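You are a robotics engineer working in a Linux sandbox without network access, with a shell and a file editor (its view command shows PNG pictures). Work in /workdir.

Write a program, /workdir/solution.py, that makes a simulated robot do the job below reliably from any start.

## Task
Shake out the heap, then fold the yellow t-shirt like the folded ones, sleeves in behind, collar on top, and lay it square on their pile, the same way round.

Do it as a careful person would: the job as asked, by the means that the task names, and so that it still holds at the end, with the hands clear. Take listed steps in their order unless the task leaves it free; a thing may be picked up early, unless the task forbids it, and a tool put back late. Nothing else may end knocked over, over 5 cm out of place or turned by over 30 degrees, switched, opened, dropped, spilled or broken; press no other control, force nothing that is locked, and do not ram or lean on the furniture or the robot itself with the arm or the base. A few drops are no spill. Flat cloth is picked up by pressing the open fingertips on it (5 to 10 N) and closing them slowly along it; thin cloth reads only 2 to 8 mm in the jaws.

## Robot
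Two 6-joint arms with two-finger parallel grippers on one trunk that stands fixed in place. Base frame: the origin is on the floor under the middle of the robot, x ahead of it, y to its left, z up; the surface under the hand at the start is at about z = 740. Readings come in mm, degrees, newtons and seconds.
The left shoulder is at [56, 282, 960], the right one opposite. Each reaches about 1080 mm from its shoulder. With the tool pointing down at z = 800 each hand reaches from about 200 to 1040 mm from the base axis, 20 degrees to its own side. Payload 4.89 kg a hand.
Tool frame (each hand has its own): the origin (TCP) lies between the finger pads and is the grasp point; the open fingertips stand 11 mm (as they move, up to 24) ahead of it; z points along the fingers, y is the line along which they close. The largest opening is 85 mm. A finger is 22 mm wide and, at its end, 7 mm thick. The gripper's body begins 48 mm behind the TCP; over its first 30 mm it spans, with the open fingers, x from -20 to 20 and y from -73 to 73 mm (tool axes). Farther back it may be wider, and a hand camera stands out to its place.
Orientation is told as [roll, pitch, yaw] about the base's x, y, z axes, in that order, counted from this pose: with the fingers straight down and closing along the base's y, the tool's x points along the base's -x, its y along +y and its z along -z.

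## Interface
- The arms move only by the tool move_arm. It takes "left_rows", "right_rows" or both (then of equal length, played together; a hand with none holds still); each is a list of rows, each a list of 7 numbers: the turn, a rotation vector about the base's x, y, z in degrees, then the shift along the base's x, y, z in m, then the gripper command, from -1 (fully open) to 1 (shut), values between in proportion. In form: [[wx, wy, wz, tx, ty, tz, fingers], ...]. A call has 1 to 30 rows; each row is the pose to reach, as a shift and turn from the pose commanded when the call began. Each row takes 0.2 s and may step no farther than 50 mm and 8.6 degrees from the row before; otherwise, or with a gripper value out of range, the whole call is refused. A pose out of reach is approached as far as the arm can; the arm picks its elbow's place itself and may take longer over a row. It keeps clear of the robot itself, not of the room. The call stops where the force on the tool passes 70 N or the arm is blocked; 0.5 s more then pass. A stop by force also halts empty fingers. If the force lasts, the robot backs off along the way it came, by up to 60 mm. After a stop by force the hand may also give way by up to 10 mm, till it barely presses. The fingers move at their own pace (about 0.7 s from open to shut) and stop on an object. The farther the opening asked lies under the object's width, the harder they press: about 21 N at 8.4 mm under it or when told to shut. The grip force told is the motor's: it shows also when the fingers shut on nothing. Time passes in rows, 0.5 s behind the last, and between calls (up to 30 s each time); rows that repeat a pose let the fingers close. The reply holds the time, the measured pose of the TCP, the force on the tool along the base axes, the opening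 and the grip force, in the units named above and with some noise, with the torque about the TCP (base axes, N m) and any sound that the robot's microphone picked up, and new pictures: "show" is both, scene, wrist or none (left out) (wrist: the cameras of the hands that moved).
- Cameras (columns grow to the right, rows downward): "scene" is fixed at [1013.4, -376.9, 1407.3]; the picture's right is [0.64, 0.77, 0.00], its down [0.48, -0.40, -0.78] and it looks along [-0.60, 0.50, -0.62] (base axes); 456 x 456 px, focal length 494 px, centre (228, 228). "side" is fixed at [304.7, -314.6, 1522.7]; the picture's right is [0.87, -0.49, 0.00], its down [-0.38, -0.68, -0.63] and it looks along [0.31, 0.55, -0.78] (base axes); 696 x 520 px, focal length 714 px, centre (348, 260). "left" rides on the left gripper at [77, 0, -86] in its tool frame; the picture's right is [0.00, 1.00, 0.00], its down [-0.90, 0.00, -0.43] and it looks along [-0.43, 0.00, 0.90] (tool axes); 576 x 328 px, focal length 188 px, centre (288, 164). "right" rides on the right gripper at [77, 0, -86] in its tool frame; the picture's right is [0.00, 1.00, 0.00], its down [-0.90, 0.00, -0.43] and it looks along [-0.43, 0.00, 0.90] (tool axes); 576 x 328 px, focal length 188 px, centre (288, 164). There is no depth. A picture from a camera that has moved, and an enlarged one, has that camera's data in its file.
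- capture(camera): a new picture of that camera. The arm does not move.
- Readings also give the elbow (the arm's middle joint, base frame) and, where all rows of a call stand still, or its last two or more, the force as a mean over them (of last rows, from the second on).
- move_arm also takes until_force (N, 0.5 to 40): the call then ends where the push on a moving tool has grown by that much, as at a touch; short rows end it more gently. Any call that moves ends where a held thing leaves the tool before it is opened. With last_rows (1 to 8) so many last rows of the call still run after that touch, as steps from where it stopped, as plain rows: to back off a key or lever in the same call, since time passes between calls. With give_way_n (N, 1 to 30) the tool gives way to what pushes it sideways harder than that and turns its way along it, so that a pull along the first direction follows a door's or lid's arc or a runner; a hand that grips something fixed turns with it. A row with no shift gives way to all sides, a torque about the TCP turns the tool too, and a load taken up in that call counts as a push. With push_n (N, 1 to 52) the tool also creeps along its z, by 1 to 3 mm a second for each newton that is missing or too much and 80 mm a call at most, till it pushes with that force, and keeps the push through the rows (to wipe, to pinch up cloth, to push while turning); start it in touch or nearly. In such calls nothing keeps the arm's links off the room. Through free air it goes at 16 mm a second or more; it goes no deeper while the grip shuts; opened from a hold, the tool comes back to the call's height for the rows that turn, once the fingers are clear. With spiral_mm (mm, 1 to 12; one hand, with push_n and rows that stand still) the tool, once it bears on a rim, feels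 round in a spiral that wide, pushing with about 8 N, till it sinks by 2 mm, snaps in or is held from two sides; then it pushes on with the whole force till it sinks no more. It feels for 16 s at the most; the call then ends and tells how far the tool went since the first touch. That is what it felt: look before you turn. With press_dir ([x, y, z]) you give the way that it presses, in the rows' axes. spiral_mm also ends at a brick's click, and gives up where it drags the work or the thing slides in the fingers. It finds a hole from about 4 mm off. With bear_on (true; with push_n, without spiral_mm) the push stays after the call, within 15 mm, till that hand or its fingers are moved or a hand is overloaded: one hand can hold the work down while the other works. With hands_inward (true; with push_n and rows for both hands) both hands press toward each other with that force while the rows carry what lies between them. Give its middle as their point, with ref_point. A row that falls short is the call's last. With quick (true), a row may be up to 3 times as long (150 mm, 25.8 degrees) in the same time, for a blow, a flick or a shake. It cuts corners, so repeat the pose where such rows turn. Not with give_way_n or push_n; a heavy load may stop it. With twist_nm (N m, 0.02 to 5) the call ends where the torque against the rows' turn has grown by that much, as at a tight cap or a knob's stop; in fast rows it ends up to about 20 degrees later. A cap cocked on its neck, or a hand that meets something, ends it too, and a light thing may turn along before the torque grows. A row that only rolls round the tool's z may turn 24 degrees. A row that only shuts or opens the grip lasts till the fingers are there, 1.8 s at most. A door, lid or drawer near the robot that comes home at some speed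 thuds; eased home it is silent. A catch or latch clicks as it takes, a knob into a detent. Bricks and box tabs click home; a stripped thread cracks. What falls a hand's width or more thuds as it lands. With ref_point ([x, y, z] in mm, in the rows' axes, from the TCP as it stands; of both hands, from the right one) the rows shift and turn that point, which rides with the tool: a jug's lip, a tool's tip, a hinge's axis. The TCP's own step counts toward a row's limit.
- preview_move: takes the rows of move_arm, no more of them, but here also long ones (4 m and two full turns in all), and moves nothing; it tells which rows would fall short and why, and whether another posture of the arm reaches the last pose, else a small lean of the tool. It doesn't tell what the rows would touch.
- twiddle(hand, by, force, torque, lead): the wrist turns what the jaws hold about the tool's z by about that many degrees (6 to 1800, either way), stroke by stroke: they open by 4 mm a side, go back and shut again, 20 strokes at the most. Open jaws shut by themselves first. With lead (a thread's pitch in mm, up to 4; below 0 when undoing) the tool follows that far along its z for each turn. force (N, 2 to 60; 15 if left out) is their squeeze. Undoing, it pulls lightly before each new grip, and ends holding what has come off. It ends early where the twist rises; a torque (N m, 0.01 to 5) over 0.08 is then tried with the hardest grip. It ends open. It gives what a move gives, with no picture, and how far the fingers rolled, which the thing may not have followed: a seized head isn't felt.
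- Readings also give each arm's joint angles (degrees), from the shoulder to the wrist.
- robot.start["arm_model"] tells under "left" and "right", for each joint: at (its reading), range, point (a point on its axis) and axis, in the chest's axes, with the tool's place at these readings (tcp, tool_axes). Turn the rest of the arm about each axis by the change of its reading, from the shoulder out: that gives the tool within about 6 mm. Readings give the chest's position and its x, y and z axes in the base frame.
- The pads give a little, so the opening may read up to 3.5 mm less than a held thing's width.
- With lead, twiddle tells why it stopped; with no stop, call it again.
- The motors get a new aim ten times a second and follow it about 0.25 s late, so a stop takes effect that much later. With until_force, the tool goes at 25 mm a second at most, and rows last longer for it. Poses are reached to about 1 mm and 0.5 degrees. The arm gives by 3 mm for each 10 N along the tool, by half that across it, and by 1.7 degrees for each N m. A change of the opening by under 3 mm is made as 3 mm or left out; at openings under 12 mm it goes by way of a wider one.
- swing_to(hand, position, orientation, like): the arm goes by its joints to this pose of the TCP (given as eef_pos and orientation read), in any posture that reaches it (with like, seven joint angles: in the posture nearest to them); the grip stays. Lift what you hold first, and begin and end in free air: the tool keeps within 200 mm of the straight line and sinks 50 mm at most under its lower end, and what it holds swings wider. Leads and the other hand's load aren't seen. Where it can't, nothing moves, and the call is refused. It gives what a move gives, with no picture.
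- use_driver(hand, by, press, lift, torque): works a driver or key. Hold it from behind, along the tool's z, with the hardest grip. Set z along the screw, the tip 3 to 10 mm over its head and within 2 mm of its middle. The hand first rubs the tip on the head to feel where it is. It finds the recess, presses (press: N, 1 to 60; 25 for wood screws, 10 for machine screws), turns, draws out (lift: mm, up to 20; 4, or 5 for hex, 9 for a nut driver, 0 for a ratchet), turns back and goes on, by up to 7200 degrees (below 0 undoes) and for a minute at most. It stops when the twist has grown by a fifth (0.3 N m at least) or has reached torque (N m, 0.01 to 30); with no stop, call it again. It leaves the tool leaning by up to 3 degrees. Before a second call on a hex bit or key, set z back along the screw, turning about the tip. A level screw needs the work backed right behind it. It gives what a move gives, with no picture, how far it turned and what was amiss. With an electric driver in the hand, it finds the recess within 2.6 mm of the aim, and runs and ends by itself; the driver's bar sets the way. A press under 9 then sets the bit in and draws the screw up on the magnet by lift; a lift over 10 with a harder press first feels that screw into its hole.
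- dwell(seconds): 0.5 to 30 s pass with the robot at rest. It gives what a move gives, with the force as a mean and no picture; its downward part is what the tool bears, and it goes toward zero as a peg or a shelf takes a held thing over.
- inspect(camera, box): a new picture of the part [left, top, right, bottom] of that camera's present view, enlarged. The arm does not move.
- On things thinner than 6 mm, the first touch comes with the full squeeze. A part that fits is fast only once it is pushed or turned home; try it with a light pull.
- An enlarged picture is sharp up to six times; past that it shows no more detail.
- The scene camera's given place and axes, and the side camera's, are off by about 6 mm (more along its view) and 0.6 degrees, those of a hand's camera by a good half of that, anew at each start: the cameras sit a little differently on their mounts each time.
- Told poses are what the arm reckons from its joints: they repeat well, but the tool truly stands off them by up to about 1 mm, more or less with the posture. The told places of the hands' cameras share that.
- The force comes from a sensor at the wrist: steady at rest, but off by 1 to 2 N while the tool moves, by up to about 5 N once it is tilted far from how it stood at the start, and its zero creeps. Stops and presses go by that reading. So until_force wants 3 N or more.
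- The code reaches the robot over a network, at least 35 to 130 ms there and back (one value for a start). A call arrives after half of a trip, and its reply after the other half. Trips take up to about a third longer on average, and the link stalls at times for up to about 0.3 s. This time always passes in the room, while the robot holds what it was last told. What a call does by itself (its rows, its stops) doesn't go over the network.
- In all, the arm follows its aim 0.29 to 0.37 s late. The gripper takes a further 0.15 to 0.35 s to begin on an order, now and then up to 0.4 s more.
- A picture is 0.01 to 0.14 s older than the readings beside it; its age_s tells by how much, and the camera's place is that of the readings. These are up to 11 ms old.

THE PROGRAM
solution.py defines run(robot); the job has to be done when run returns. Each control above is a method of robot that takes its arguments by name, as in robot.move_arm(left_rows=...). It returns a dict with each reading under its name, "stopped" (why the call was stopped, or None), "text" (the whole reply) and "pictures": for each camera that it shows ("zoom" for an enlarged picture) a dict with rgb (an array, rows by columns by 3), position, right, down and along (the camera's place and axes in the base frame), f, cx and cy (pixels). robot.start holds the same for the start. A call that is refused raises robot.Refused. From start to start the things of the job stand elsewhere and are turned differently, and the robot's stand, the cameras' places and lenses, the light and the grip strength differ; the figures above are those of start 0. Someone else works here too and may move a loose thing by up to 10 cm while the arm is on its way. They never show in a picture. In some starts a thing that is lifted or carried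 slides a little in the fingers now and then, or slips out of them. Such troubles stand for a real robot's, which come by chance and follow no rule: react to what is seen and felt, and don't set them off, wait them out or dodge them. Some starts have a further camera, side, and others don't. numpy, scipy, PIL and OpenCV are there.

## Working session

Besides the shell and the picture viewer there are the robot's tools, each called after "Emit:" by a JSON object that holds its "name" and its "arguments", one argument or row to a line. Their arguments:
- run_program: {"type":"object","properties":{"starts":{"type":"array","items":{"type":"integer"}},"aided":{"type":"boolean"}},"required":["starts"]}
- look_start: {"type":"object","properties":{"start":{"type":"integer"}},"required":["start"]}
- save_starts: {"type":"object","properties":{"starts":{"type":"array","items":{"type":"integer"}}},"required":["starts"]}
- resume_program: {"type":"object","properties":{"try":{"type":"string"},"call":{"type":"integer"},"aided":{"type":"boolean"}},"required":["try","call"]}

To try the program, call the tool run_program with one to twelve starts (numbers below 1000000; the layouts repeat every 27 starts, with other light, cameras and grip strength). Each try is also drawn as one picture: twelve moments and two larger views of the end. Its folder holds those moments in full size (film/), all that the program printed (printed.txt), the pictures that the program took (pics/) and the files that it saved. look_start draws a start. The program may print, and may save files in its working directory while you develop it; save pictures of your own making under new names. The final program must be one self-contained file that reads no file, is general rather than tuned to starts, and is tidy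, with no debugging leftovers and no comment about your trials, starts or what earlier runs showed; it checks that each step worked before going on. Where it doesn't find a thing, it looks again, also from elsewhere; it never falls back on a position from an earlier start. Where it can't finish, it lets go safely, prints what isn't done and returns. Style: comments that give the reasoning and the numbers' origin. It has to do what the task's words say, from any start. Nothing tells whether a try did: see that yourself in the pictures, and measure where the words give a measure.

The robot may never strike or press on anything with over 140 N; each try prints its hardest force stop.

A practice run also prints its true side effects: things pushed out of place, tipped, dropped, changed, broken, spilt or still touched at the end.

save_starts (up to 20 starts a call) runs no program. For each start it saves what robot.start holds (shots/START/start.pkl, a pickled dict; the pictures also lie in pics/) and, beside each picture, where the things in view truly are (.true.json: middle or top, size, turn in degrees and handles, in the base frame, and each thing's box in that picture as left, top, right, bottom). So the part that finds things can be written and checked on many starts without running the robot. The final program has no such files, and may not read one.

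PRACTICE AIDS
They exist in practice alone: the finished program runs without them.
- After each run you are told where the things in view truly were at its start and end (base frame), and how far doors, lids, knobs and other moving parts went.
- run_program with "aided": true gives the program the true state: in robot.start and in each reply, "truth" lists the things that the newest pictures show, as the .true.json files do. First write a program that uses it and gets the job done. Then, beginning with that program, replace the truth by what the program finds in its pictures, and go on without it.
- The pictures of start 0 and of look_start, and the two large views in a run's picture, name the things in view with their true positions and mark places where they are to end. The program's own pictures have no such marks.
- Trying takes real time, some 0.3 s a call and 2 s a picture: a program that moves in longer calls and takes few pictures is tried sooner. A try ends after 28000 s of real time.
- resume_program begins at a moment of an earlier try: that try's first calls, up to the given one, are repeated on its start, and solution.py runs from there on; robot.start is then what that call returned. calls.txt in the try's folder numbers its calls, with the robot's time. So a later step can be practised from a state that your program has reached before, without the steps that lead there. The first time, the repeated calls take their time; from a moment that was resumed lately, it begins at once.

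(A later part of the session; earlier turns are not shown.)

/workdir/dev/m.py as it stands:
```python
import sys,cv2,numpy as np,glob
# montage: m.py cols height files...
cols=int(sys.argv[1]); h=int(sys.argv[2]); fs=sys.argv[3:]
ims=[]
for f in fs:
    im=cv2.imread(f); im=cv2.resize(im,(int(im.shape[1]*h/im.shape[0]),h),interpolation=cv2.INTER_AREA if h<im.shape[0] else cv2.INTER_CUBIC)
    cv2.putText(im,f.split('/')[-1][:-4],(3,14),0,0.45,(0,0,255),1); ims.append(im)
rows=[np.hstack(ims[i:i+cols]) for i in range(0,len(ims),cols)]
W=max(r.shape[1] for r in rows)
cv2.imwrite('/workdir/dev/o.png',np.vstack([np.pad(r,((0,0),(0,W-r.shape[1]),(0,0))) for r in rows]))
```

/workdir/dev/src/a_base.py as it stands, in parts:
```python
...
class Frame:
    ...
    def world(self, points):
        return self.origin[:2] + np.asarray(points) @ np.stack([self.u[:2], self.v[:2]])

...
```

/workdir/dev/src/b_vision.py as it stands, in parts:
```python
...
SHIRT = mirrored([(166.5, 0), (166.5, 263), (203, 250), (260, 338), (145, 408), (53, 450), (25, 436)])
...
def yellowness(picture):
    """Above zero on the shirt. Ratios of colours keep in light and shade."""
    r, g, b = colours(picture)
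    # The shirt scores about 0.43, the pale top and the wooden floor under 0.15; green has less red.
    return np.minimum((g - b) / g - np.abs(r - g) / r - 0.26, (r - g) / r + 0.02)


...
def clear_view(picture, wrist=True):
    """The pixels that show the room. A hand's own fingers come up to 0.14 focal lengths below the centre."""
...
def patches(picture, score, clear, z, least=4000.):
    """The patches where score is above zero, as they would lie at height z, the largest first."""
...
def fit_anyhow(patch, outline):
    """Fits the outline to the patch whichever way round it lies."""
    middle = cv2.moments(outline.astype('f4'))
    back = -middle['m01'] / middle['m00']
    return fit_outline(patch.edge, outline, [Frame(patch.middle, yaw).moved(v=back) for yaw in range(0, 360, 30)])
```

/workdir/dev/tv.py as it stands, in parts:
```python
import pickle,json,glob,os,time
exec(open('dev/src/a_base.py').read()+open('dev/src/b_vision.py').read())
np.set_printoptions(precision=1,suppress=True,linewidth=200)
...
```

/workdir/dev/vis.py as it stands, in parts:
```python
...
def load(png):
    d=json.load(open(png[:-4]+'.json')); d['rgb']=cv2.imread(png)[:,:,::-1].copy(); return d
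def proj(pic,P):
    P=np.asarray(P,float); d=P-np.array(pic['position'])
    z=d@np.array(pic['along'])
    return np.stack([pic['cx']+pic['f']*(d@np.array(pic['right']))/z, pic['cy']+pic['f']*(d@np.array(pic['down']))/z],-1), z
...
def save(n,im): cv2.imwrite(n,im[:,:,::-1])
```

Emit:
{"name": "run_program", "arguments": {
  "starts": [0,3,8,13,16,18,21,23,24,25,1031,400003],
  "aided": true
}}

```text
start 0: the program ran to its end; ended at 17 s after 12 calls; force stops 0; side effects: none; picture: runs/014_start0/film.png
truly, at the start (base frame, mm): yellow t-shirt middle [579.0, -50.0, 742.0], its own corners (two of the hem, then the upper outer ends) [[529.0, -331.0, 742.0], [297.0, -92.0, 742.0], [486.0, 211.0, 743.0], [837.0, -151.0, 743.0]], the middle of its top edge [725.0, 91.0, 742.0], 100% lying open; folded green t-shirt middle [764.0, -405.0, 771.0], turned -34.0 degrees; folded blue t-shirt middle [773.0, -395.0, 750.0], turned -37.0 degrees
truly, at the end (base frame, mm): yellow t-shirt middle [579.0, -50.0, 742.0], its own corners (two of the hem, then the upper outer ends) [[529.0, -331.0, 742.0], [297.0, -92.0, 742.0], [486.0, 211.0, 743.0], [837.0, -151.0, 743.0]], the middle of its top edge [725.0, 91.0, 742.0], 100% lying open; folded green t-shirt middle [764.0, -405.0, 771.0], turned -34.0 degrees; folded blue t-shirt middle [773.0, -395.0, 750.0], turned -37.0 degrees
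  [   2r   2.5s] n=8 ok=True  | l tip [429.5 329.4 950.3] miss 0.8 F [0.5 0.2 0.2] g 85.3/0.0 sf -235 | r tip [ 568.6  -58.2 1184.9] miss 0.8 F [ 0.9 -0.5  0.3] g 85.3/0.1 sf -105
shirt 0 [0.4 0.2] -0.1 (np.float64(0.9562899786780383), np.float64(0.9461009174311926), np.float64(2.804993739971539))
  [   6r   5.4s] n=11 ok=True  | l tip [430.6 330.4 950.2] miss 0.7 F [ 0.4  0.  -0.4] g 85.3/0.0 sf -450 | r tip [ 585.6  -62.7 1045.3] miss 1.3 F [ 0.7 -0.3  1.3] g 85.3/0.1 sf -112
shirt -90 [-1.  -0.7] 0.1 (np.float64(1.0), np.float64(0.7614678899082569), np.float64(1.841042126439352))
  [  11r  10.6s] n=22 ok=True  | l tip [429.7 330.8 949.5] miss 1.0 F [-0.1  0.1  0.1] g 85.3/0.0 sf -450 | r tip [ 565.9  -42.8 1045. ] miss 0.9 F [ 0.2 -0.4  0.5] g 85.3/0.1 sf -182
shirt 90 [0.1 0.3] -0.2 (np.float64(1.0), np.float64(0.7672018348623854), np.float64(1.7741743935717453))
  [  15r  13.6s] n=11 ok=True  | r tip [ 778.  -372.7 1012.1] miss 1.0 F [ 0.9 -0.3  0.5] g 85.3/0.2 sf -124
pile 0 [5.  2.2] 3.0 (np.float64(0.7182235834609495), np.float64(0.6865671641791045), np.float64(5.604398095132904)) 36554.71176269464 True
  [  21r  16.8s] n=11 ok=True  | r tip [ 777.2 -407.2 1013.6] miss 0.6 F [0.1 0.7 0.1] g 85.3/0.0 sf -125
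pile -90 [5.1 3.7] 2.8 (np.float64(0.7024793388429752), np.float64(0.6368159203980099), np.float64(5.35257595298732)) 36576.22827242315 True

start 3: the program ran to its end; ended at 14 s after 12 calls; force stops 0; side effects: none; picture: runs/014_start3/film.png
truly, at the start (base frame, mm): yellow t-shirt middle [643.0, 23.0, 742.0], its own corners (two of the hem, then the upper outer ends) [[591.0, -257.0, 742.0], [361.0, -16.0, 742.0], [552.0, 285.0, 743.0], [900.0, -80.0, 743.0]], the middle of its top edge [790.0, 163.0, 742.0], 100% lying open; folded green t-shirt middle [796.0, -370.0, 771.0], turned -42.0 degrees; folded blue t-shirt middle [809.0, -365.0, 750.0], turned -44.0 degrees
truly, at the end (base frame, mm): yellow t-shirt middle [643.0, 23.0, 742.0], its own corners (two of the hem, then the upper outer ends) [[591.0, -257.0, 742.0], [361.0, -16.0, 742.0], [552.0, 285.0, 743.0], [900.0, -80.0, 743.0]], the middle of its top edge [790.0, 163.0, 742.0], 100% lying open; folded green t-shirt middle [796.0, -370.0, 771.0], turned -42.0 degrees; folded blue t-shirt middle [809.0, -365.0, 750.0], turned -44.0 degrees
  [   3r   3.2s] n=10 ok=True  | l tip [429.9 329.7 949.5] miss 0.6 F [-0.2 -0.2  0. ] g 85.2/0.0 sf -262 | r tip [ 627.3    9.3 1184.9] miss 0.4 F [-0.7 -0.2 -0.6] g 85.2/0.2 sf -37
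shirt 0 [0.3 3.8] -0.2 (np.float64(0.9174809989142236), np.float64(0.8979357798165137), np.float64(3.193697729097014))
  [   6r   6.2s] n=11 ok=True  | l tip [430.  330.  950.6] miss 0.6 F [-0.6 -0.1 -0.3] g 85.2/0.1 sf -450 | r tip [ 644.3    6.9 1044.7] miss 0.9 F [-0.6 -0.1 -0.4] g 85.2/0.1 sf -44
shirt -90 [ 3.3 -1.8] -0.2 (np.float64(1.0), np.float64(0.7637614678899083), np.float64(2.352789581268136))
  [  11r   9.6s] n=22 ok=False  | l tip [429.9 330.  950.7] miss 0.7 F [ 0.1 -0.5 -0.7] g 85.2/0.1 sf -450 | r tip [ 633.1   16.  1045. ] miss 12.1 F [-0.5 -0.4 -0.2] g 85.2/0.1 sf -104
      >> ['right hand out of reach, approached as far as the arm can: row 13 (row 13: joint 6 at its end (1 is at the shoulder); short by 2.0 mm and 3.0 degrees)']
shirt 90 [-2.7 -3.7] -0.3 (np.float64(1.0), np.float64(0.5951834862385321), np.float64(2.1224954312484945))
  [  12r  10.6s] n=20 ok=False  | r tip [ 635.3   12.4 1045.2] miss 410.0 F [-0.6 -0.2 -0.6] g 85.2/0.1 sf -93
      >> ['right hand out of reach, approached as far as the arm can: row 1 (row 1: joint 6 at its end (1 is at the shoulder); short by 17.0 mm and 8.0 degrees)']
pile 0 none (np.float64(0.6824324324324325), np.float64(0.5572139303482587), np.float64(5.5905744304843585)) 35483.40279332735 False
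  [  17r  14.3s] n=13 ok=True  | r tip [ 810.2 -391.3 1012.6] miss 0.5 F [-0.6 -0.3 -0.8] g 85.2/0.1 sf -95
pile -90 [10.4  4. ] 3.6 (np.float64(0.6363636363636364), np.float64(0.5771144278606966), np.float64(6.287247440315918)) 35532.43841929268 True

start 8: the program ran to its end; ended at 15 s after 12 calls; force stops 0; side effects: none; picture: runs/014_start8/film.png
truly, at the start (base frame, mm): yellow t-shirt middle [653.0, -30.0, 742.0], its own corners (two of the hem, then the upper outer ends) [[606.0, -312.0, 742.0], [371.0, -75.0, 742.0], [556.0, 229.0, 743.0], [912.0, -129.0, 743.0]], the middle of its top edge [797.0, 112.0, 742.0], 100% lying open; folded green t-shirt middle [898.0, -391.0, 771.0], turned -49.0 degrees; folded blue t-shirt middle [914.0, -393.0, 750.0], turned -52.0 degrees
truly, at the end (base frame, mm): yellow t-shirt middle [653.0, -30.0, 742.0], its own corners (two of the hem, then the upper outer ends) [[606.0, -312.0, 742.0], [371.0, -75.0, 742.0], [556.0, 229.0, 743.0], [912.0, -129.0, 743.0]], the middle of its top edge [797.0, 112.0, 742.0], 100% lying open; folded green t-shirt middle [898.0, -391.0, 771.0], turned -49.0 degrees; folded blue t-shirt middle [914.0, -393.0, 750.0], turned -52.0 degrees
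  [   3r   2.6s] n=8 ok=True  | l tip [430.  330.6 949.6] miss 0.7 F [ 0.   0.1 -0.3] g 85.2/0.1 sf -253 | r tip [ 648.1  -45.5 1184.7] miss 0.4 F [ 0.1 -0.4 -0.3] g 85.2/0.1 sf -49
shirt 0 [3.2 6.4] 0.1 (np.float64(0.8438177874186551), np.float64(0.7981651376146789), np.float64(4.277153636905943))
  [   7r   5.7s] n=11 ok=True  | l tip [430.1 330.1 949.7] miss 0.4 F [ 0.3 -0.2 -0.3] g 85.2/0.1 sf -450 | r tip [ 664.7  -47.9 1044.7] miss 0.6 F [0.2 0.1 0.4] g 85.2/0.1 sf -55
shirt -90 [-2.9 -4.7] -1.3 (np.float64(0.9258373205741627), np.float64(0.6479357798165137), np.float64(3.8463675986311197))
  [  12r   9.3s] n=22 ok=False  | l tip [430.  330.1 950.8] miss 0.8 F [ 0.2 -0.2 -0.6] g 85.2/0.0 sf -450 | r tip [ 652.8  -38.6 1045.4] miss 11.3 F [ 0.7 -0.2  0. ] g 85.2/0.0 sf -118
      >> ['right hand out of reach, approached as far as the arm can: row 14 (row 14: joint 6 at its end (1 is at the shoulder); short by 2.0 mm and 5.0 degrees)']
shirt 90 [-8.3 -2.8] -0.2 (np.float64(0.9139633286318759), np.float64(0.5642201834862385), np.float64(3.165090896222442))
  [  14r  10.4s] n=20 ok=False  | r tip [ 655.4  -41.9 1045.1] miss 416.5 F [ 0.1  0.  -0.3] g 85.2/0.1 sf -6
      >> ['right hand out of reach, approached as far as the arm can: row 1 (row 1: joint 6 at its end (1 is at the shoulder); short by 17.0 mm and 8.0 degrees)']
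pile 0 none (np.float64(0.6725838264299803), np.float64(0.5248756218905473), np.float64(5.571249574465975)) 33833.12094737962 False
  [  21r  14.4s] n=14 ok=True  | r tip [ 904.8 -407.8 1013.5] miss 0.9 F [-0.3  0.4  0. ] g 85.2/0.0 sf -7
pile -90 [10.6  5.1] 3.1 (np.float64(0.5344262295081967), np.float64(0.4552238805970149), np.float64(7.320758142942282)) 34357.101053019054 True

start 13: the program ran to its end; ended at 14 s after 12 calls; force stops 0; side effects: none; picture: runs/014_start13/film.png
truly, at the start (base frame, mm): yellow t-shirt middle [623.0, 27.0, 742.0], its own corners (two of the hem, then the upper outer ends) [[599.0, -258.0, 742.0], [346.0, -42.0, 742.0], [505.0, 278.0, 743.0], [889.0, -50.0, 743.0]], the middle of its top edge [754.0, 181.0, 742.0], 100% lying open; folded green t-shirt middle [837.0, -404.0, 771.0], turned -48.0 degrees; folded blue t-shirt middle [852.0, -406.0, 750.0], turned -51.0 degrees
truly, at the end (base frame, mm): yellow t-shirt middle [623.0, 27.0, 742.0], its own corners (two of the hem, then the upper outer ends) [[599.0, -258.0, 742.0], [346.0, -42.0, 742.0], [505.0, 278.0, 743.0], [889.0, -50.0, 743.0]], the middle of its top edge [754.0, 181.0, 742.0], 100% lying open; folded green t-shirt middle [837.0, -404.0, 771.0], turned -48.0 degrees; folded blue t-shirt middle [852.0, -406.0, 750.0], turned -51.0 degrees
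  [   3r   2.6s] n=8 ok=True  | l tip [429.9 330.  950.4] miss 0.4 F [ 1.1 -1.2  0.2] g 85.1/0.0 sf -273 | r tip [ 617.1   17.2 1184.8] miss 0.6 F [-0.5 -0.8  0. ] g 85.1/0.0 sf -40
shirt 0 [-1.4  6.7] 0.2 (np.float64(1.0), np.float64(1.0), np.float64(1.876538571934957))
  [   6r   5.6s] n=11 ok=True  | l tip [429.9 330.  950.4] miss 0.4 F [ 1.1 -0.9  0.1] g 85.1/0.1 sf -450 | r tip [ 634.2   15.8 1045.4] miss 0.7 F [-0.4 -0.6  0. ] g 85.1/0.2 sf -47
shirt -90 [6.7 1.2] 0.2 (np.float64(1.0), np.float64(0.7660550458715596), np.float64(1.6916225252127262))
  [  10r   9.2s] n=22 ok=False  | l tip [429.7 330.  949.3] miss 0.8 F [ 1.4 -1.   0.2] g 85.1/0.0 sf -450 | r tip [ 622.1   25.3 1045.1] miss 11.2 F [-0.3 -0.2  0.3] g 85.1/0.1 sf -107
      >> ['right hand out of reach, approached as far as the arm can: row 14 (row 14: joint 6 at its end (1 is at the shoulder); short by 2.0 mm and 7.0 degrees)']
shirt 90 [-0.8 -7.4] 0.0 (np.float64(1.0), np.float64(0.6318807339449541), np.float64(1.8025728336416862))
  [  12r  10.2s] n=20 ok=False  | r tip [ 624.3   21.1 1045.1] miss 448.3 F [-0.4  0.2  0. ] g 85.1/0.0 sf -44
      >> ['right hand out of reach, approached as far as the arm can: row 1 (row 1: joint 6 at its end (1 is at the shoulder); short by 18.0 mm and 8.0 degrees)']
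pile 0 none (np.float64(0.9245283018867925), np.float64(0.6990049751243781), np.float64(3.36618126522229)) 36291.928726485 False
  [  18r  13.7s] n=13 ok=True  | r tip [ 866.6 -390.4 1013.2] miss 0.3 F [-0.8  0.2 -0.2] g 85.1/0.1 sf -43
pile -90 [10.4  6.1] 3.4 (np.float64(0.7061688311688312), np.float64(0.6442786069651741), np.float64(5.53325534362774)) 36279.31360389292 True

start 16: the program ran to its end; ended at 15 s after 12 calls; force stops 0; side effects: none; picture: runs/014_start16/film.png
truly, at the start (base frame, mm): yellow t-shirt middle [650.0, -88.0, 742.0], its own corners (two of the hem, then the upper outer ends) [[585.0, -366.0, 742.0], [366.0, -115.0, 742.0], [570.0, 177.0, 743.0], [902.0, -202.0, 743.0]], the middle of its top edge [802.0, 46.0, 742.0], 100% lying open; folded green t-shirt middle [880.0, -489.0, 771.0], turned -46.0 degrees; folded blue t-shirt middle [895.0, -488.0, 750.0], turned -49.0 degrees
truly, at the end (base frame, mm): yellow t-shirt middle [650.0, -88.0, 742.0], its own corners (two of the hem, then the upper outer ends) [[585.0, -366.0, 742.0], [366.0, -115.0, 742.0], [570.0, 177.0, 743.0], [902.0, -202.0, 743.0]], the middle of its top edge [802.0, 46.0, 742.0], 100% lying open; folded green t-shirt middle [880.0, -489.0, 771.0], turned -46.0 degrees; folded blue t-shirt middle [895.0, -488.0, 750.0], turned -49.0 degrees
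  [   3r   2.8s] n=9 ok=True  | l tip [429.6 330.  950.3] miss 0.5 F [ 0.3 -0.5  0. ] g 85.3/0.1 sf -256 | r tip [ 641.3  -96.1 1184.7] miss 0.4 F [ 0.2 -0.4 -0.1] g 85.3/0.1 sf -74
shirt 0 [-4.8  2.6] -0.5 (np.float64(0.9410503751339764), np.float64(0.926605504587156), np.float64(2.9041795821001553))
  [   6r   5.9s] n=11 ok=True  | l tip [429.6 329.9 950.1] miss 0.4 F [ 0.7 -0.3 -0.3] g 85.3/0.1 sf -450 | r tip [ 657.3 -100.8 1045. ] miss 0.8 F [ 0.  -0.2  0.3] g 85.3/0.0 sf -81
shirt -90 [1.7 1.8] -0.4 (np.float64(0.9841269841269841), np.float64(0.7557339449541285), np.float64(2.902113964179377))
  [  10r   9.8s] n=22 ok=False  | l tip [430.4 330.2 949.4] miss 0.8 F [ 0.1 -0.1 -0.3] g 85.3/0.1 sf -450 | r tip [ 646.6  -88.9 1044.8] miss 10.8 F [ 0.6 -0.2 -0.1] g 85.3/0.0 sf -146
      >> ['right hand out of reach, approached as far as the arm can: row 14 (row 14: joint 6 at its end (1 is at the shoulder); short by 2.0 mm and 6.0 degrees)']
shirt 90 [-3.  -4.8] -0.7 (np.float64(1.0), np.float64(0.6227064220183486), np.float64(2.2536676756669123))
  [  12r  10.9s] n=20 ok=False  | r tip [ 648.7  -93.8 1045.4] miss 444.9 F [ 0.5  0.  -0.3] g 85.3/0.0 sf -21
      >> ['right hand out of reach, approached as far as the arm can: row 1 (row 1: joint 6 at its end (1 is at the shoulder); short by 18.0 mm and 8.0 degrees)']
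pile 0 none (np.float64(0.980246913580247), np.float64(0.6069651741293532), np.float64(3.2170196195472047)) 28121.076254372485 False
  [  17r  14.7s] n=13 ok=True  | r tip [ 886.5 -500.8 1012.6] miss 0.6 F [0.5 0.2 0.4] g 85.3/0.1 sf -21
pile -90 [9.1 8.4] 2.6 (np.float64(0.5535420098846787), np.float64(0.48756218905472637), np.float64(7.000068010679221)) 34758.08967614733 True

start 18: the program ran to its end; ended at 16 s after 12 calls; force stops 0; side effects: none; picture: runs/014_start18/film.png
truly, at the start (base frame, mm): yellow t-shirt middle [620.0, -117.0, 742.0], its own corners (two of the hem, then the upper outer ends) [[561.0, -396.0, 742.0], [336.0, -150.0, 742.0], [535.0, 146.0, 743.0], [874.0, -227.0, 743.0]], the middle of its top edge [770.0, 19.0, 742.0], 100% lying open; folded green t-shirt middle [876.0, -505.0, 771.0], turned -35.0 degrees; folded blue t-shirt middle [886.0, -495.0, 750.0], turned -38.0 degrees
truly, at the end (base frame, mm): yellow t-shirt middle [620.0, -117.0, 742.0], its own corners (two of the hem, then the upper outer ends) [[561.0, -396.0, 742.0], [336.0, -150.0, 742.0], [535.0, 146.0, 743.0], [874.0, -227.0, 743.0]], the middle of its top edge [770.0, 19.0, 742.0], 100% lying open; folded green t-shirt middle [876.0, -505.0, 771.0], turned -35.0 degrees; folded blue t-shirt middle [886.0, -495.0, 750.0], turned -38.0 degrees
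  [   3r   3.0s] n=10 ok=True  | l tip [430.2 329.8 949.7] miss 0.4 F [ 0.2 -0.4  0.1] g 85.3/0.0 sf -226 | r tip [ 604.  -121.7 1184.9] miss 1.2 F [-0.2 -0.4  0.3] g 85.3/0.0 sf -108
shirt 0 [-4.5 -4.7] -0.0 (np.float64(1.0), np.float64(1.0), np.float64(1.956578173877097))
  [   6r   6.1s] n=11 ok=True  | l tip [429.8 329.9 951. ] miss 1.0 F [-0.3 -0.2  0.2] g 85.3/0.1 sf -450 | r tip [ 620.1 -127.  1044.9] miss 0.8 F [ 0.3 -0.7  0.7] g 85.3/0.1 sf -115
shirt -90 [-5.2  1.7] 0.2 (np.float64(1.0), np.float64(0.7637614678899083), np.float64(1.6494712731578756))
  [  11r   9.8s] n=22 ok=False  | l tip [430.2 330.  949.9] miss 0.2 F [-0.2 -0.5  0.5] g 85.3/0.1 sf -450 | r tip [ 609.9 -116.1 1045.2] miss 11.7 F [ 0.3 -0.5 -0.3] g 85.3/0.1 sf -185
      >> ['right hand out of reach, approached as far as the arm can: row 14 (row 14: joint 6 at its end (1 is at the shoulder); short by 2.0 mm and 3.0 degrees)']
shirt 90 [1.1 2. ] -0.4 (np.float64(1.0), np.float64(0.6158256880733946), np.float64(1.7686175934020834))
  [  13r  10.9s] n=19 ok=False  | r tip [ 612.3 -120.7 1045.1] miss 459.6 F [ 0.5 -0.1  0.3] g 85.3/0.2 sf -28
      >> ['right hand out of reach, approached as far as the arm can: row 1 (row 1: joint 6 at its end (1 is at the shoulder); short by 20.0 mm and 8.0 degrees)']
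pile 0 none (np.float64(0.955719557195572), np.float64(0.417910447761194), np.float64(1.8660324650234268)) 19178.558550700545 False
  [  19r  15.8s] n=14 ok=True  | r tip [ 879.2 -525.6 1013.1] miss 1.2 F [ 0.1 -0.8 -0.4] g 85.3/0.0 sf -26
pile -90 [2.2 6. ] 3.1 (np.float64(0.6785714285714286), np.float64(0.6169154228855721), np.float64(6.0971159107046144)) 35836.363812489435 True

start 21: the program ran to its end; ended at 15 s after 12 calls; force stops 0; side effects: none; picture: runs/014_start21/film.png
truly, at the start (base frame, mm): yellow t-shirt middle [550.0, -62.0, 742.0], its own corners (two of the hem, then the upper outer ends) [[510.0, -345.0, 742.0], [270.0, -114.0, 742.0], [447.0, 195.0, 743.0], [812.0, -154.0, 743.0]], the middle of its top edge [690.0, 84.0, 742.0], 100% lying open; folded green t-shirt middle [767.0, -416.0, 771.0], turned -52.0 degrees; folded blue t-shirt middle [784.0, -421.0, 750.0], turned -54.0 degrees
truly, at the end (base frame, mm): yellow t-shirt middle [550.0, -62.0, 742.0], its own corners (two of the hem, then the upper outer ends) [[510.0, -345.0, 742.0], [270.0, -114.0, 742.0], [447.0, 195.0, 743.0], [812.0, -154.0, 743.0]], the middle of its top edge [690.0, 84.0, 742.0], 100% lying open; folded green t-shirt middle [767.0, -416.0, 771.0], turned -52.0 degrees; folded blue t-shirt middle [784.0, -421.0, 750.0], turned -54.0 degrees
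  [   2r   2.7s] n=8 ok=True  | l tip [429.8 330.2 949.8] miss 0.4 F [-0.3 -0.3  0.4] g 85.1/0.0 sf -309 | r tip [ 548.8  -81.5 1184.7] miss 0.7 F [-0.3 -0.2 -0.3] g 85.1/0.1 sf -126
shirt 0 [2.9 8.4] 0.0 (np.float64(0.7381738173817382), np.float64(0.6662844036697247), np.float64(5.982643269823171))
  [   6r   5.9s] n=11 ok=True  | l tip [429.9 330.2 949.8] miss 0.3 F [-0.2 -0.1  0.5] g 85.1/0.0 sf -450 | r tip [ 565.3  -83.4 1045.5] miss 0.6 F [ 0.1 -0.1  0.1] g 85.1/0.1 sf -134
shirt -90 [-3.2  2.8] 0.2 (np.float64(0.6467315716272601), np.float64(0.4105504587155963), np.float64(5.523285111398026))
  [  10r   9.5s] n=22 ok=False  | l tip [429.9 330.2 949.8] miss 0.3 F [-0.1  0.   0.2] g 85.1/0.0 sf -450 | r tip [ 554.7  -75.7 1045.3] miss 12.8 F [ 0.3 -0.1 -0.3] g 85.1/0.2 sf -207
      >> ['right hand out of reach, approached as far as the arm can: row 14 (row 14: joint 6 at its end (1 is at the shoulder); short by 3.0 mm and 4.0 degrees)']
shirt 90 [-6.6 -7.5] 0.4 (np.float64(0.7330567081604425), np.float64(0.4369266055045872), np.float64(4.903888575118617))
  [  12r  10.6s] n=19 ok=False  | r tip [ 556.   -77.4 1045. ] miss 381.7 F [0.  0.1 0. ] g 85.1/0.0 sf -129
      >> ['right hand out of reach, approached as far as the arm can: row 1 (row 1: joint 6 at its end (1 is at the shoulder); short by 18.0 mm and 8.0 degrees)']
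pile 0 none (np.float64(0.5058430717863105), np.float64(0.4527363184079602), np.float64(7.292516495360084)) 35049.134864952415 True
  [  17r  14.5s] n=14 ok=True  | r tip [ 773.5 -424.6 1012.6] miss 0.8 F [-0.4  0.4 -0.3] g 85.1/0.0 sf -129
pile -90 [31.6 -7. ] -86.5 (np.float64(0.6256323777403036), np.float64(0.5348258706467661), np.float64(7.111584816933526)) 33926.05833836831 True

start 23: the program ran to its end; ended at 17 s after 12 calls; force stops 0; side effects: none; picture: runs/014_start23/film.png
truly, at the start (base frame, mm): yellow t-shirt middle [635.0, -120.0, 742.0], its own corners (two of the hem, then the upper outer ends) [[574.0, -399.0, 742.0], [351.0, -151.0, 742.0], [551.0, 144.0, 743.0], [889.0, -230.0, 743.0]], the middle of its top edge [785.0, 16.0, 742.0], 100% lying open
truly, at the end (base frame, mm): yellow t-shirt middle [635.0, -120.0, 742.0], its own corners (two of the hem, then the upper outer ends) [[574.0, -399.0, 742.0], [351.0, -151.0, 742.0], [551.0, 144.0, 743.0], [889.0, -230.0, 743.0]], the middle of its top edge [785.0, 16.0, 742.0], 100% lying open; folded green t-shirt middle [877.0, -498.0, 771.0], turned -33.0 degrees; folded blue t-shirt middle [886.0, -487.0, 750.0], turned -35.0 degrees
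  [   2r   2.5s] n=8 ok=True  | l tip [429.1 329.9 950.3] miss 0.9 F [-0.1  0.   0.2] g 85.0/0.1 sf -209 | r tip [ 625.4 -135.8 1184.5] miss 0.7 F [-0.2 -0.4 -0.2] g 85.0/0.1 sf -99
shirt 0 [1.4 1.9] 0.1 (np.float64(0.8364030335861322), np.float64(0.7844036697247706), np.float64(4.661286431120527))
  [   6r   5.4s] n=11 ok=True  | l tip [430.8 330.5 950.5] miss 1.0 F [-0.2  0.4  0. ] g 85.0/0.0 sf -450 | r tip [ 641.2 -140.3 1045.6] miss 1.0 F [ 0.  -0.4 -0.1] g 85.0/0.0 sf -107
shirt -90 [3.2 0.3] -0.5 (np.float64(0.6979936642027456), np.float64(0.5114678899082569), np.float64(5.084939684215219))
  [  11r  10.6s] n=22 ok=True  | l tip [430.3 329.9 948.9] miss 1.2 F [-0.2  0.4 -0.1] g 85.0/0.0 sf -449 | r tip [ 623.4 -119.1 1044.9] miss 1.2 F [-0.5 -0.9 -0.4] g 85.0/0.1 sf -175
shirt 90 [0.1 2.2] 0.7 (np.float64(0.664179104477612), np.float64(0.47706422018348627), np.float64(5.156042609915351))
  [  15r  13.5s] n=11 ok=True  | r tip [ 862.  -471.4 1012.6] miss 0.9 F [ 0.2 -0.6  0.2] g 85.0/0.1 sf -46
pile 0 [ 31.4 -11.2] -86.7 (np.float64(0.5887372013651877), np.float64(0.48756218905472637), np.float64(7.175132994952549)) 33848.3746751342 True
  [  20r  16.7s] n=11 ok=True  | r tip [ 860.4 -504.5 1013.5] miss 0.6 F [-0.2 -0.8  0.5] g 85.0/0.1 sf -45
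pile -90 [28.4 -5.2] -86.4 (np.float64(0.6187943262411347), np.float64(0.5398009950248757), np.float64(7.345358280317177)) 34028.1116064908 True

start 24: the program ran to its end; ended at 19 s after 12 calls; force stops 0; side effects: none; picture: runs/014_start24/film.png
truly, at the start (base frame, mm): yellow t-shirt middle [612.0, -58.0, 742.0], its own corners (two of the hem, then the upper outer ends) [[575.0, -341.0, 742.0], [332.0, -113.0, 742.0], [507.0, 199.0, 743.0], [875.0, -147.0, 743.0]], the middle of its top edge [751.0, 90.0, 742.0], 100% lying open; folded green t-shirt middle [807.0, -431.0, 771.0], turned -22.0 degrees; folded blue t-shirt middle [818.0, -425.0, 750.0], turned -24.0 degrees
truly, at the end (base frame, mm): yellow t-shirt middle [612.0, -58.0, 742.0], its own corners (two of the hem, then the upper outer ends) [[575.0, -341.0, 742.0], [332.0, -113.0, 742.0], [507.0, 199.0, 743.0], [875.0, -147.0, 743.0]], the middle of its top edge [751.0, 90.0, 742.0], 100% lying open; folded green t-shirt middle [807.0, -431.0, 771.0], turned -22.0 degrees; folded blue t-shirt middle [818.0, -425.0, 750.0], turned -24.0 degrees
  [   3r   3.2s] n=8 ok=True  | l tip [430.4 329.3 949.3] miss 1.1 F [-0.1 -0.3  0.3] g 85.1/0.0 sf -288 | r tip [ 598.3  -68.  1185.1] miss 0.2 F [-0.8  0.  -0.1] g 85.1/0.0 sf -91
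shirt 0 [ 0.  -2.1] 0.2 (np.float64(0.9541577825159915), np.float64(0.9461009174311926), np.float64(2.6234443570720614))
  [   7r   7.1s] n=11 ok=True  | l tip [429.6 330.7 950.4] miss 0.9 F [-0.1  0.  -0.1] g 85.1/0.1 sf -450 | r tip [ 613.8  -70.4 1045.3] miss 0.6 F [ 0.1  0.2 -0.1] g 85.1/0.0 sf -99
shirt -90 [-1.6  0.2] 0.2 (np.float64(1.0), np.float64(0.7672018348623854), np.float64(2.2640823884020196))
  [  13r  12.2s] n=22 ok=True  | l tip [429.6 330.7 950.5] miss 0.9 F [-0.1 -0.2 -0.1] g 85.1/0.2 sf -450 | r tip [ 595.8  -52.1 1044.8] miss 0.7 F [-0.5 -0.7  0.2] g 85.1/0.1 sf -165
shirt 90 [ 2.8 -0.8] 0.1 (np.float64(1.0), np.float64(0.7706422018348624), np.float64(2.2651585120089224))
  [  17r  15.2s] n=11 ok=True  | r tip [ 824.8 -381.9 1013.8] miss 0.8 F [ 0.1  0.5 -0.5] g 85.1/0.0 sf -82
pile 0 [5.6 0.6] 4.2 (np.float64(0.5897435897435898), np.float64(0.5174129353233831), np.float64(6.4712926522118925)) 35371.58347019646 False
  [  23r  18.4s] n=11 ok=True  | r tip [ 825.1 -416.3 1012.1] miss 1.1 F [ 0.3 -0.4  0.1] g 85.1/0.0 sf -81
pile -90 [4.1 3. ] 3.5 (np.float64(0.6595744680851063), np.float64(0.599502487562189), np.float64(6.426828496615013)) 35610.49132440798 True

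start 25: the program ran to its end; ended at 17 s after 12 calls; force stops 0; side effects: none; picture: runs/014_start25/film.png
truly, at the start (base frame, mm): yellow t-shirt middle [622.0, -55.0, 742.0], its own corners (two of the hem, then the upper outer ends) [[586.0, -338.0, 742.0], [342.0, -111.0, 742.0], [516.0, 201.0, 743.0], [885.0, -143.0, 743.0]], the middle of its top edge [760.0, 93.0, 742.0], 100% lying open; folded green t-shirt middle [855.0, -397.0, 771.0], turned -68.0 degrees; folded blue t-shirt middle [863.0, -398.0, 750.0], turned -70.0 degrees
truly, at the end (base frame, mm): yellow t-shirt middle [622.0, -55.0, 742.0], its own corners (two of the hem, then the upper outer ends) [[586.0, -338.0, 742.0], [342.0, -111.0, 742.0], [516.0, 201.0, 743.0], [885.0, -143.0, 743.0]], the middle of its top edge [760.0, 93.0, 742.0], 100% lying open; folded green t-shirt middle [855.0, -397.0, 771.0], turned -68.0 degrees; folded blue t-shirt middle [863.0, -398.0, 750.0], turned -70.0 degrees
  [   3r   2.6s] n=8 ok=True  | l tip [429.9 330.  950.3] miss 0.3 F [ 0.1 -0.3  0.6] g 85.2/0.1 sf -321 | r tip [ 612.2  -65.7 1185. ] miss 0.5 F [ 0.   0.  -0.3] g 85.2/0.0 sf -81
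shirt 0 [2.6 4.4] 0.3 (np.float64(1.0), np.float64(1.0), np.float64(1.8616313368995767))
  [   6r   5.6s] n=11 ok=True  | l tip [429.9 330.1 950.2] miss 0.2 F [ 0.2 -0.1  0.3] g 85.2/0.0 sf -450 | r tip [ 628.1  -68.  1045.3] miss 0.4 F [0.4 0.  0.1] g 85.2/0.0 sf -89
shirt -90 [3.6 0.3] 0.3 (np.float64(1.0), np.float64(0.7649082568807339), np.float64(1.5548497271297443))
  [  11r  10.8s] n=22 ok=True  | l tip [429.9 330.1 950.2] miss 0.2 F [ 0.1 -0.2  0.3] g 85.2/0.1 sf -450 | r tip [ 609.4  -50.6 1045. ] miss 0.2 F [ 0.1  0.4 -0.4] g 85.2/0.0 sf -154
shirt 90 [0.  1.2] 0.4 (np.float64(1.0), np.float64(0.7660550458715596), np.float64(1.5737228446879157))
  [  14r  13.8s] n=11 ok=True  | r tip [ 863.3 -378.2 1013.2] miss 0.6 F [0.1 0.  0.2] g 85.2/0.1 sf -46
pile 0 [-6.9  7.6] -1.7 (np.float64(0.5948717948717949), np.float64(0.5298507462686567), np.float64(6.466522834384545)) 35600.075824727304 True
  [  19r  17.1s] n=11 ok=True  | r tip [ 864.1 -412.9 1012.8] miss 0.5 F [ 0.   0.2 -0.3] g 85.2/0.0 sf -45
pile -90 [7.  6.7] 4.2 (np.float64(0.5948717948717949), np.float64(0.5099502487562189), np.float64(6.345690997485506)) 35445.17560962029 True

start 1031: the program ran to its end; ended at 16 s after 12 calls; force stops 0; side effects: none; picture: runs/014_start1031/film.png
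truly, at the start (base frame, mm): yellow t-shirt middle [631.0, 20.0, 742.0], its own corners (two of the hem, then the upper outer ends) [[607.0, -264.0, 742.0], [354.0, -48.0, 742.0], [513.0, 271.0, 743.0], [897.0, -57.0, 743.0]], the middle of its top edge [762.0, 174.0, 742.0], 100% lying open; folded green t-shirt middle [876.0, -352.0, 771.0], turned -45.0 degrees; folded blue t-shirt middle [890.0, -350.0, 750.0], turned -47.0 degrees
truly, at the end (base frame, mm): yellow t-shirt middle [631.0, 20.0, 742.0], its own corners (two of the hem, then the upper outer ends) [[607.0, -264.0, 742.0], [354.0, -48.0, 742.0], [513.0, 271.0, 743.0], [897.0, -57.0, 743.0]], the middle of its top edge [762.0, 174.0, 742.0], 100% lying open; folded green t-shirt middle [876.0, -352.0, 771.0], turned -45.0 degrees; folded blue t-shirt middle [890.0, -350.0, 750.0], turned -47.0 degrees
  [   3r   3.4s] n=8 ok=True  | l tip [430.1 330.  949.3] miss 0.7 F [ 0.2 -0.1  0.1] g 85.1/0.0 sf -284 | r tip [ 624.2    8.7 1184.9] miss 1.5 F [-0.2  0.  -0.1] g 85.1/0.1 sf -40
shirt 0 [-0.4  6.1] 0.0 (np.float64(0.857451403887689), np.float64(0.819954128440367), np.float64(4.046260080939028))
  [   7r   7.3s] n=11 ok=True  | l tip [430.1 330.  950.6] miss 0.6 F [ 0.2 -0.3 -0.1] g 85.1/0.1 sf -450 | r tip [ 638.1    9.5 1044.9] miss 1.5 F [0.5 0.  0.1] g 85.1/0.2 sf -47
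shirt -90 [4.3 3.8] 0.0 (np.float64(0.8609341825902336), np.float64(0.6490825688073395), np.float64(3.8877382071076925))
  [  12r  11.1s] n=22 ok=False  | l tip [430.  330.  950.6] miss 0.6 F [ 0.  -0.3 -0.1] g 85.1/0.2 sf -450 | r tip [ 626.8   16.5 1045.9] miss 11.5 F [ 0.   0.3 -0.1] g 85.1/0.1 sf -107
      >> ['right hand out of reach, approached as far as the arm can: row 14 (row 14: joint 6 at its end (1 is at the shoulder); short by 3.0 mm and 6.0 degrees)']
shirt 90 [-0.6  0.5] -0.1 (np.float64(0.9882697947214076), np.float64(0.606651376146789), np.float64(3.1459306168300287))
  [  14r  12.2s] n=20 ok=False  | r tip [ 629.5   13.2 1044.5] miss 428.9 F [0.2 0.3 0.2] g 85.1/0.1 sf -22
      >> ['right hand out of reach, approached as far as the arm can: row 1 (row 1: joint 6 at its end (1 is at the shoulder); short by 18.0 mm and 8.0 degrees)']
pile 0 none (np.float64(0.8879310344827587), np.float64(0.6368159203980099), np.float64(3.839330016197519)) 33982.48630344076 False
  [  20r  16.1s] n=13 ok=True  | r tip [ 887.  -364.8 1013.5] miss 0.8 F [-0.4  0.  -0.2] g 85.1/0.1 sf -23
pile -90 [8.3 8.4] 3.5 (np.float64(0.5420098846787479), np.float64(0.4651741293532338), np.float64(6.948780958422833)) 34746.31801281683 True

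start 400003: the program ran to its end; ended at 14 s after 12 calls; force stops 0; side effects: none; picture: runs/014_start400003/film.png
truly, at the start (base frame, mm): yellow t-shirt middle [622.0, -55.0, 742.0], its own corners (two of the hem, then the upper outer ends) [[586.0, -338.0, 742.0], [342.0, -111.0, 742.0], [516.0, 201.0, 743.0], [885.0, -143.0, 743.0]], the middle of its top edge [760.0, 93.0, 742.0], 100% lying open; folded green t-shirt middle [855.0, -397.0, 771.0], turned -68.0 degrees; folded blue t-shirt middle [863.0, -398.0, 750.0], turned -70.0 degrees
truly, at the end (base frame, mm): yellow t-shirt middle [622.0, -55.0, 742.0], its own corners (two of the hem, then the upper outer ends) [[586.0, -338.0, 742.0], [342.0, -111.0, 742.0], [516.0, 201.0, 743.0], [885.0, -143.0, 743.0]], the middle of its top edge [760.0, 93.0, 742.0], 100% lying open; folded green t-shirt middle [855.0, -397.0, 771.0], turned -68.0 degrees; folded blue t-shirt middle [863.0, -398.0, 750.0], turned -70.0 degrees
  [   3r   2.5s] n=8 ok=True  | l tip [429.7 330.  950. ] miss 0.3 F [ 0.1  0.2 -0.7] g 85.1/0.1 sf -221 | r tip [ 615.9  -67.9 1184.4] miss 0.7 F [-0.7 -0.5 -0.1] g 85.1/0.1 sf -79
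shirt 0 [-3.   3.9] -0.0 (np.float64(0.8382193268186754), np.float64(0.786697247706422), np.float64(4.469995857356905))
  [   6r   5.5s] n=11 ok=True  | l tip [429.7 330.  950. ] miss 0.3 F [ 0.5  0.6 -0.1] g 85.1/0.0 sf -450 | r tip [ 632.3  -69.2 1045.3] miss 0.5 F [-0.2 -0.4  0.1] g 85.1/0.0 sf -86
shirt -90 [2.9 3.7] -0.3 (np.float64(0.7573839662447257), np.float64(0.5607798165137615), np.float64(4.292434110145931))
  [  10r   9.2s] n=22 ok=False  | l tip [429.7 330.1 949.9] miss 0.3 F [ 0.3  0.9 -0.2] g 85.1/0.1 sf -450 | r tip [ 620.7  -60.2 1045.5] miss 11.5 F [-0.2 -0.3  0.3] g 85.1/0.0 sf -153
      >> ['right hand out of reach, approached as far as the arm can: row 15 (row 15: joint 6 at its end (1 is at the shoulder); short by 3.0 mm and 11.0 degrees)']
shirt 90 [-2.6 -3.9] -0.3 (np.float64(0.8882758620689655), np.float64(0.555045871559633), np.float64(3.5145847953278846))
  [  12r  10.2s] n=19 ok=False  | r tip [ 622.4  -63.3 1045.3] miss 395.1 F [-0.7 -0.4 -0.4] g 85.1/0.1 sf -52
      >> ['right hand out of reach, approached as far as the arm can: row 1 (row 1: joint 6 at its end (1 is at the shoulder); short by 17.0 mm and 8.0 degrees)']
pile 0 none (np.float64(0.6647286821705426), np.float64(0.5323383084577115), np.float64(4.938204175292038)) 34402.02130791079 False
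  [  17r  14.0s] n=14 ok=True  | r tip [ 858.9 -413.8 1013.8] miss 0.9 F [-0.1 -0.4  0.3] g 85.1/0.1 sf -51
pile -90 [5.2 5.5] 4.1 (np.float64(0.5719298245614035), np.float64(0.49502487562189057), np.float64(6.542854915247689)) 35237.957979859784 True
```

```bash
cd /workdir; ls runs/014_start21/pics; cat > dev/tv2.py <<'E'
import pickle,json,glob,os,time,sys
sys.path.insert(0,'dev'); from vis import load,proj,ortho,save
exec(open('dev/src/a_base.py').read()+open('dev/src/b_vision.py').read())
ims=[]
for s in (21,23,8,13):
    f=sorted(glob.glob(f'runs/014_start{s}/pics/*_right.png'))[0 if len(sys.argv)<2 else int(sys.argv[1])]; p=load(f)
    im=p['rgb'].copy(); m=(yellowness(p)>0).astype('u1')
    im=cv2.resize(im[:200,130:450],None,fx=3,fy=3,interpolation=cv2.INTER_CUBIC)
    m=cv2.resize(yellowness(p)[:200,130:450],None,fx=3,fy=3)>0
    cv2.drawContours(im,cv2.findContours(m.astype('u1'),cv2.RETR_LIST,cv2.CHAIN_APPROX_NONE)[0],-1,(255,0,0),1)
    ft=fit_anyhow(patches(p,yellowness(p),clear_view(p),742)[0],SHIRT)
    uv,_=proj(p,np.c_[ft.frame.world(SHIRT),np.full(len(SHIRT),742)]); cv2.polylines(im,[((uv-[130,0])*3).astype('i4')],True,(0,0,255),1)
    ims.append(im)
save('dev/o.png',np.vstack([np.hstack(ims[:2]),np.hstack(ims[2:])]))
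E
python3 dev/tv2.py; cp dev/o.png dev/a.png; python3 dev/m.py 3 328 runs/014_start{0,21,23,24,25}/pics/*zoom.png
```

```text
000_left.json
000_left.png
000_right.json
000_right.png
000_scene.json
000_scene.png
000_side.json
000_side.png
002_right.json
002_right.png
005_right.json
005_right.png
007_right.json
007_right.png
009_right.json
009_right.png
010_right.json
010_right.png
011_zoom.json
011_zoom.png
014_right.json
014_right.png
```

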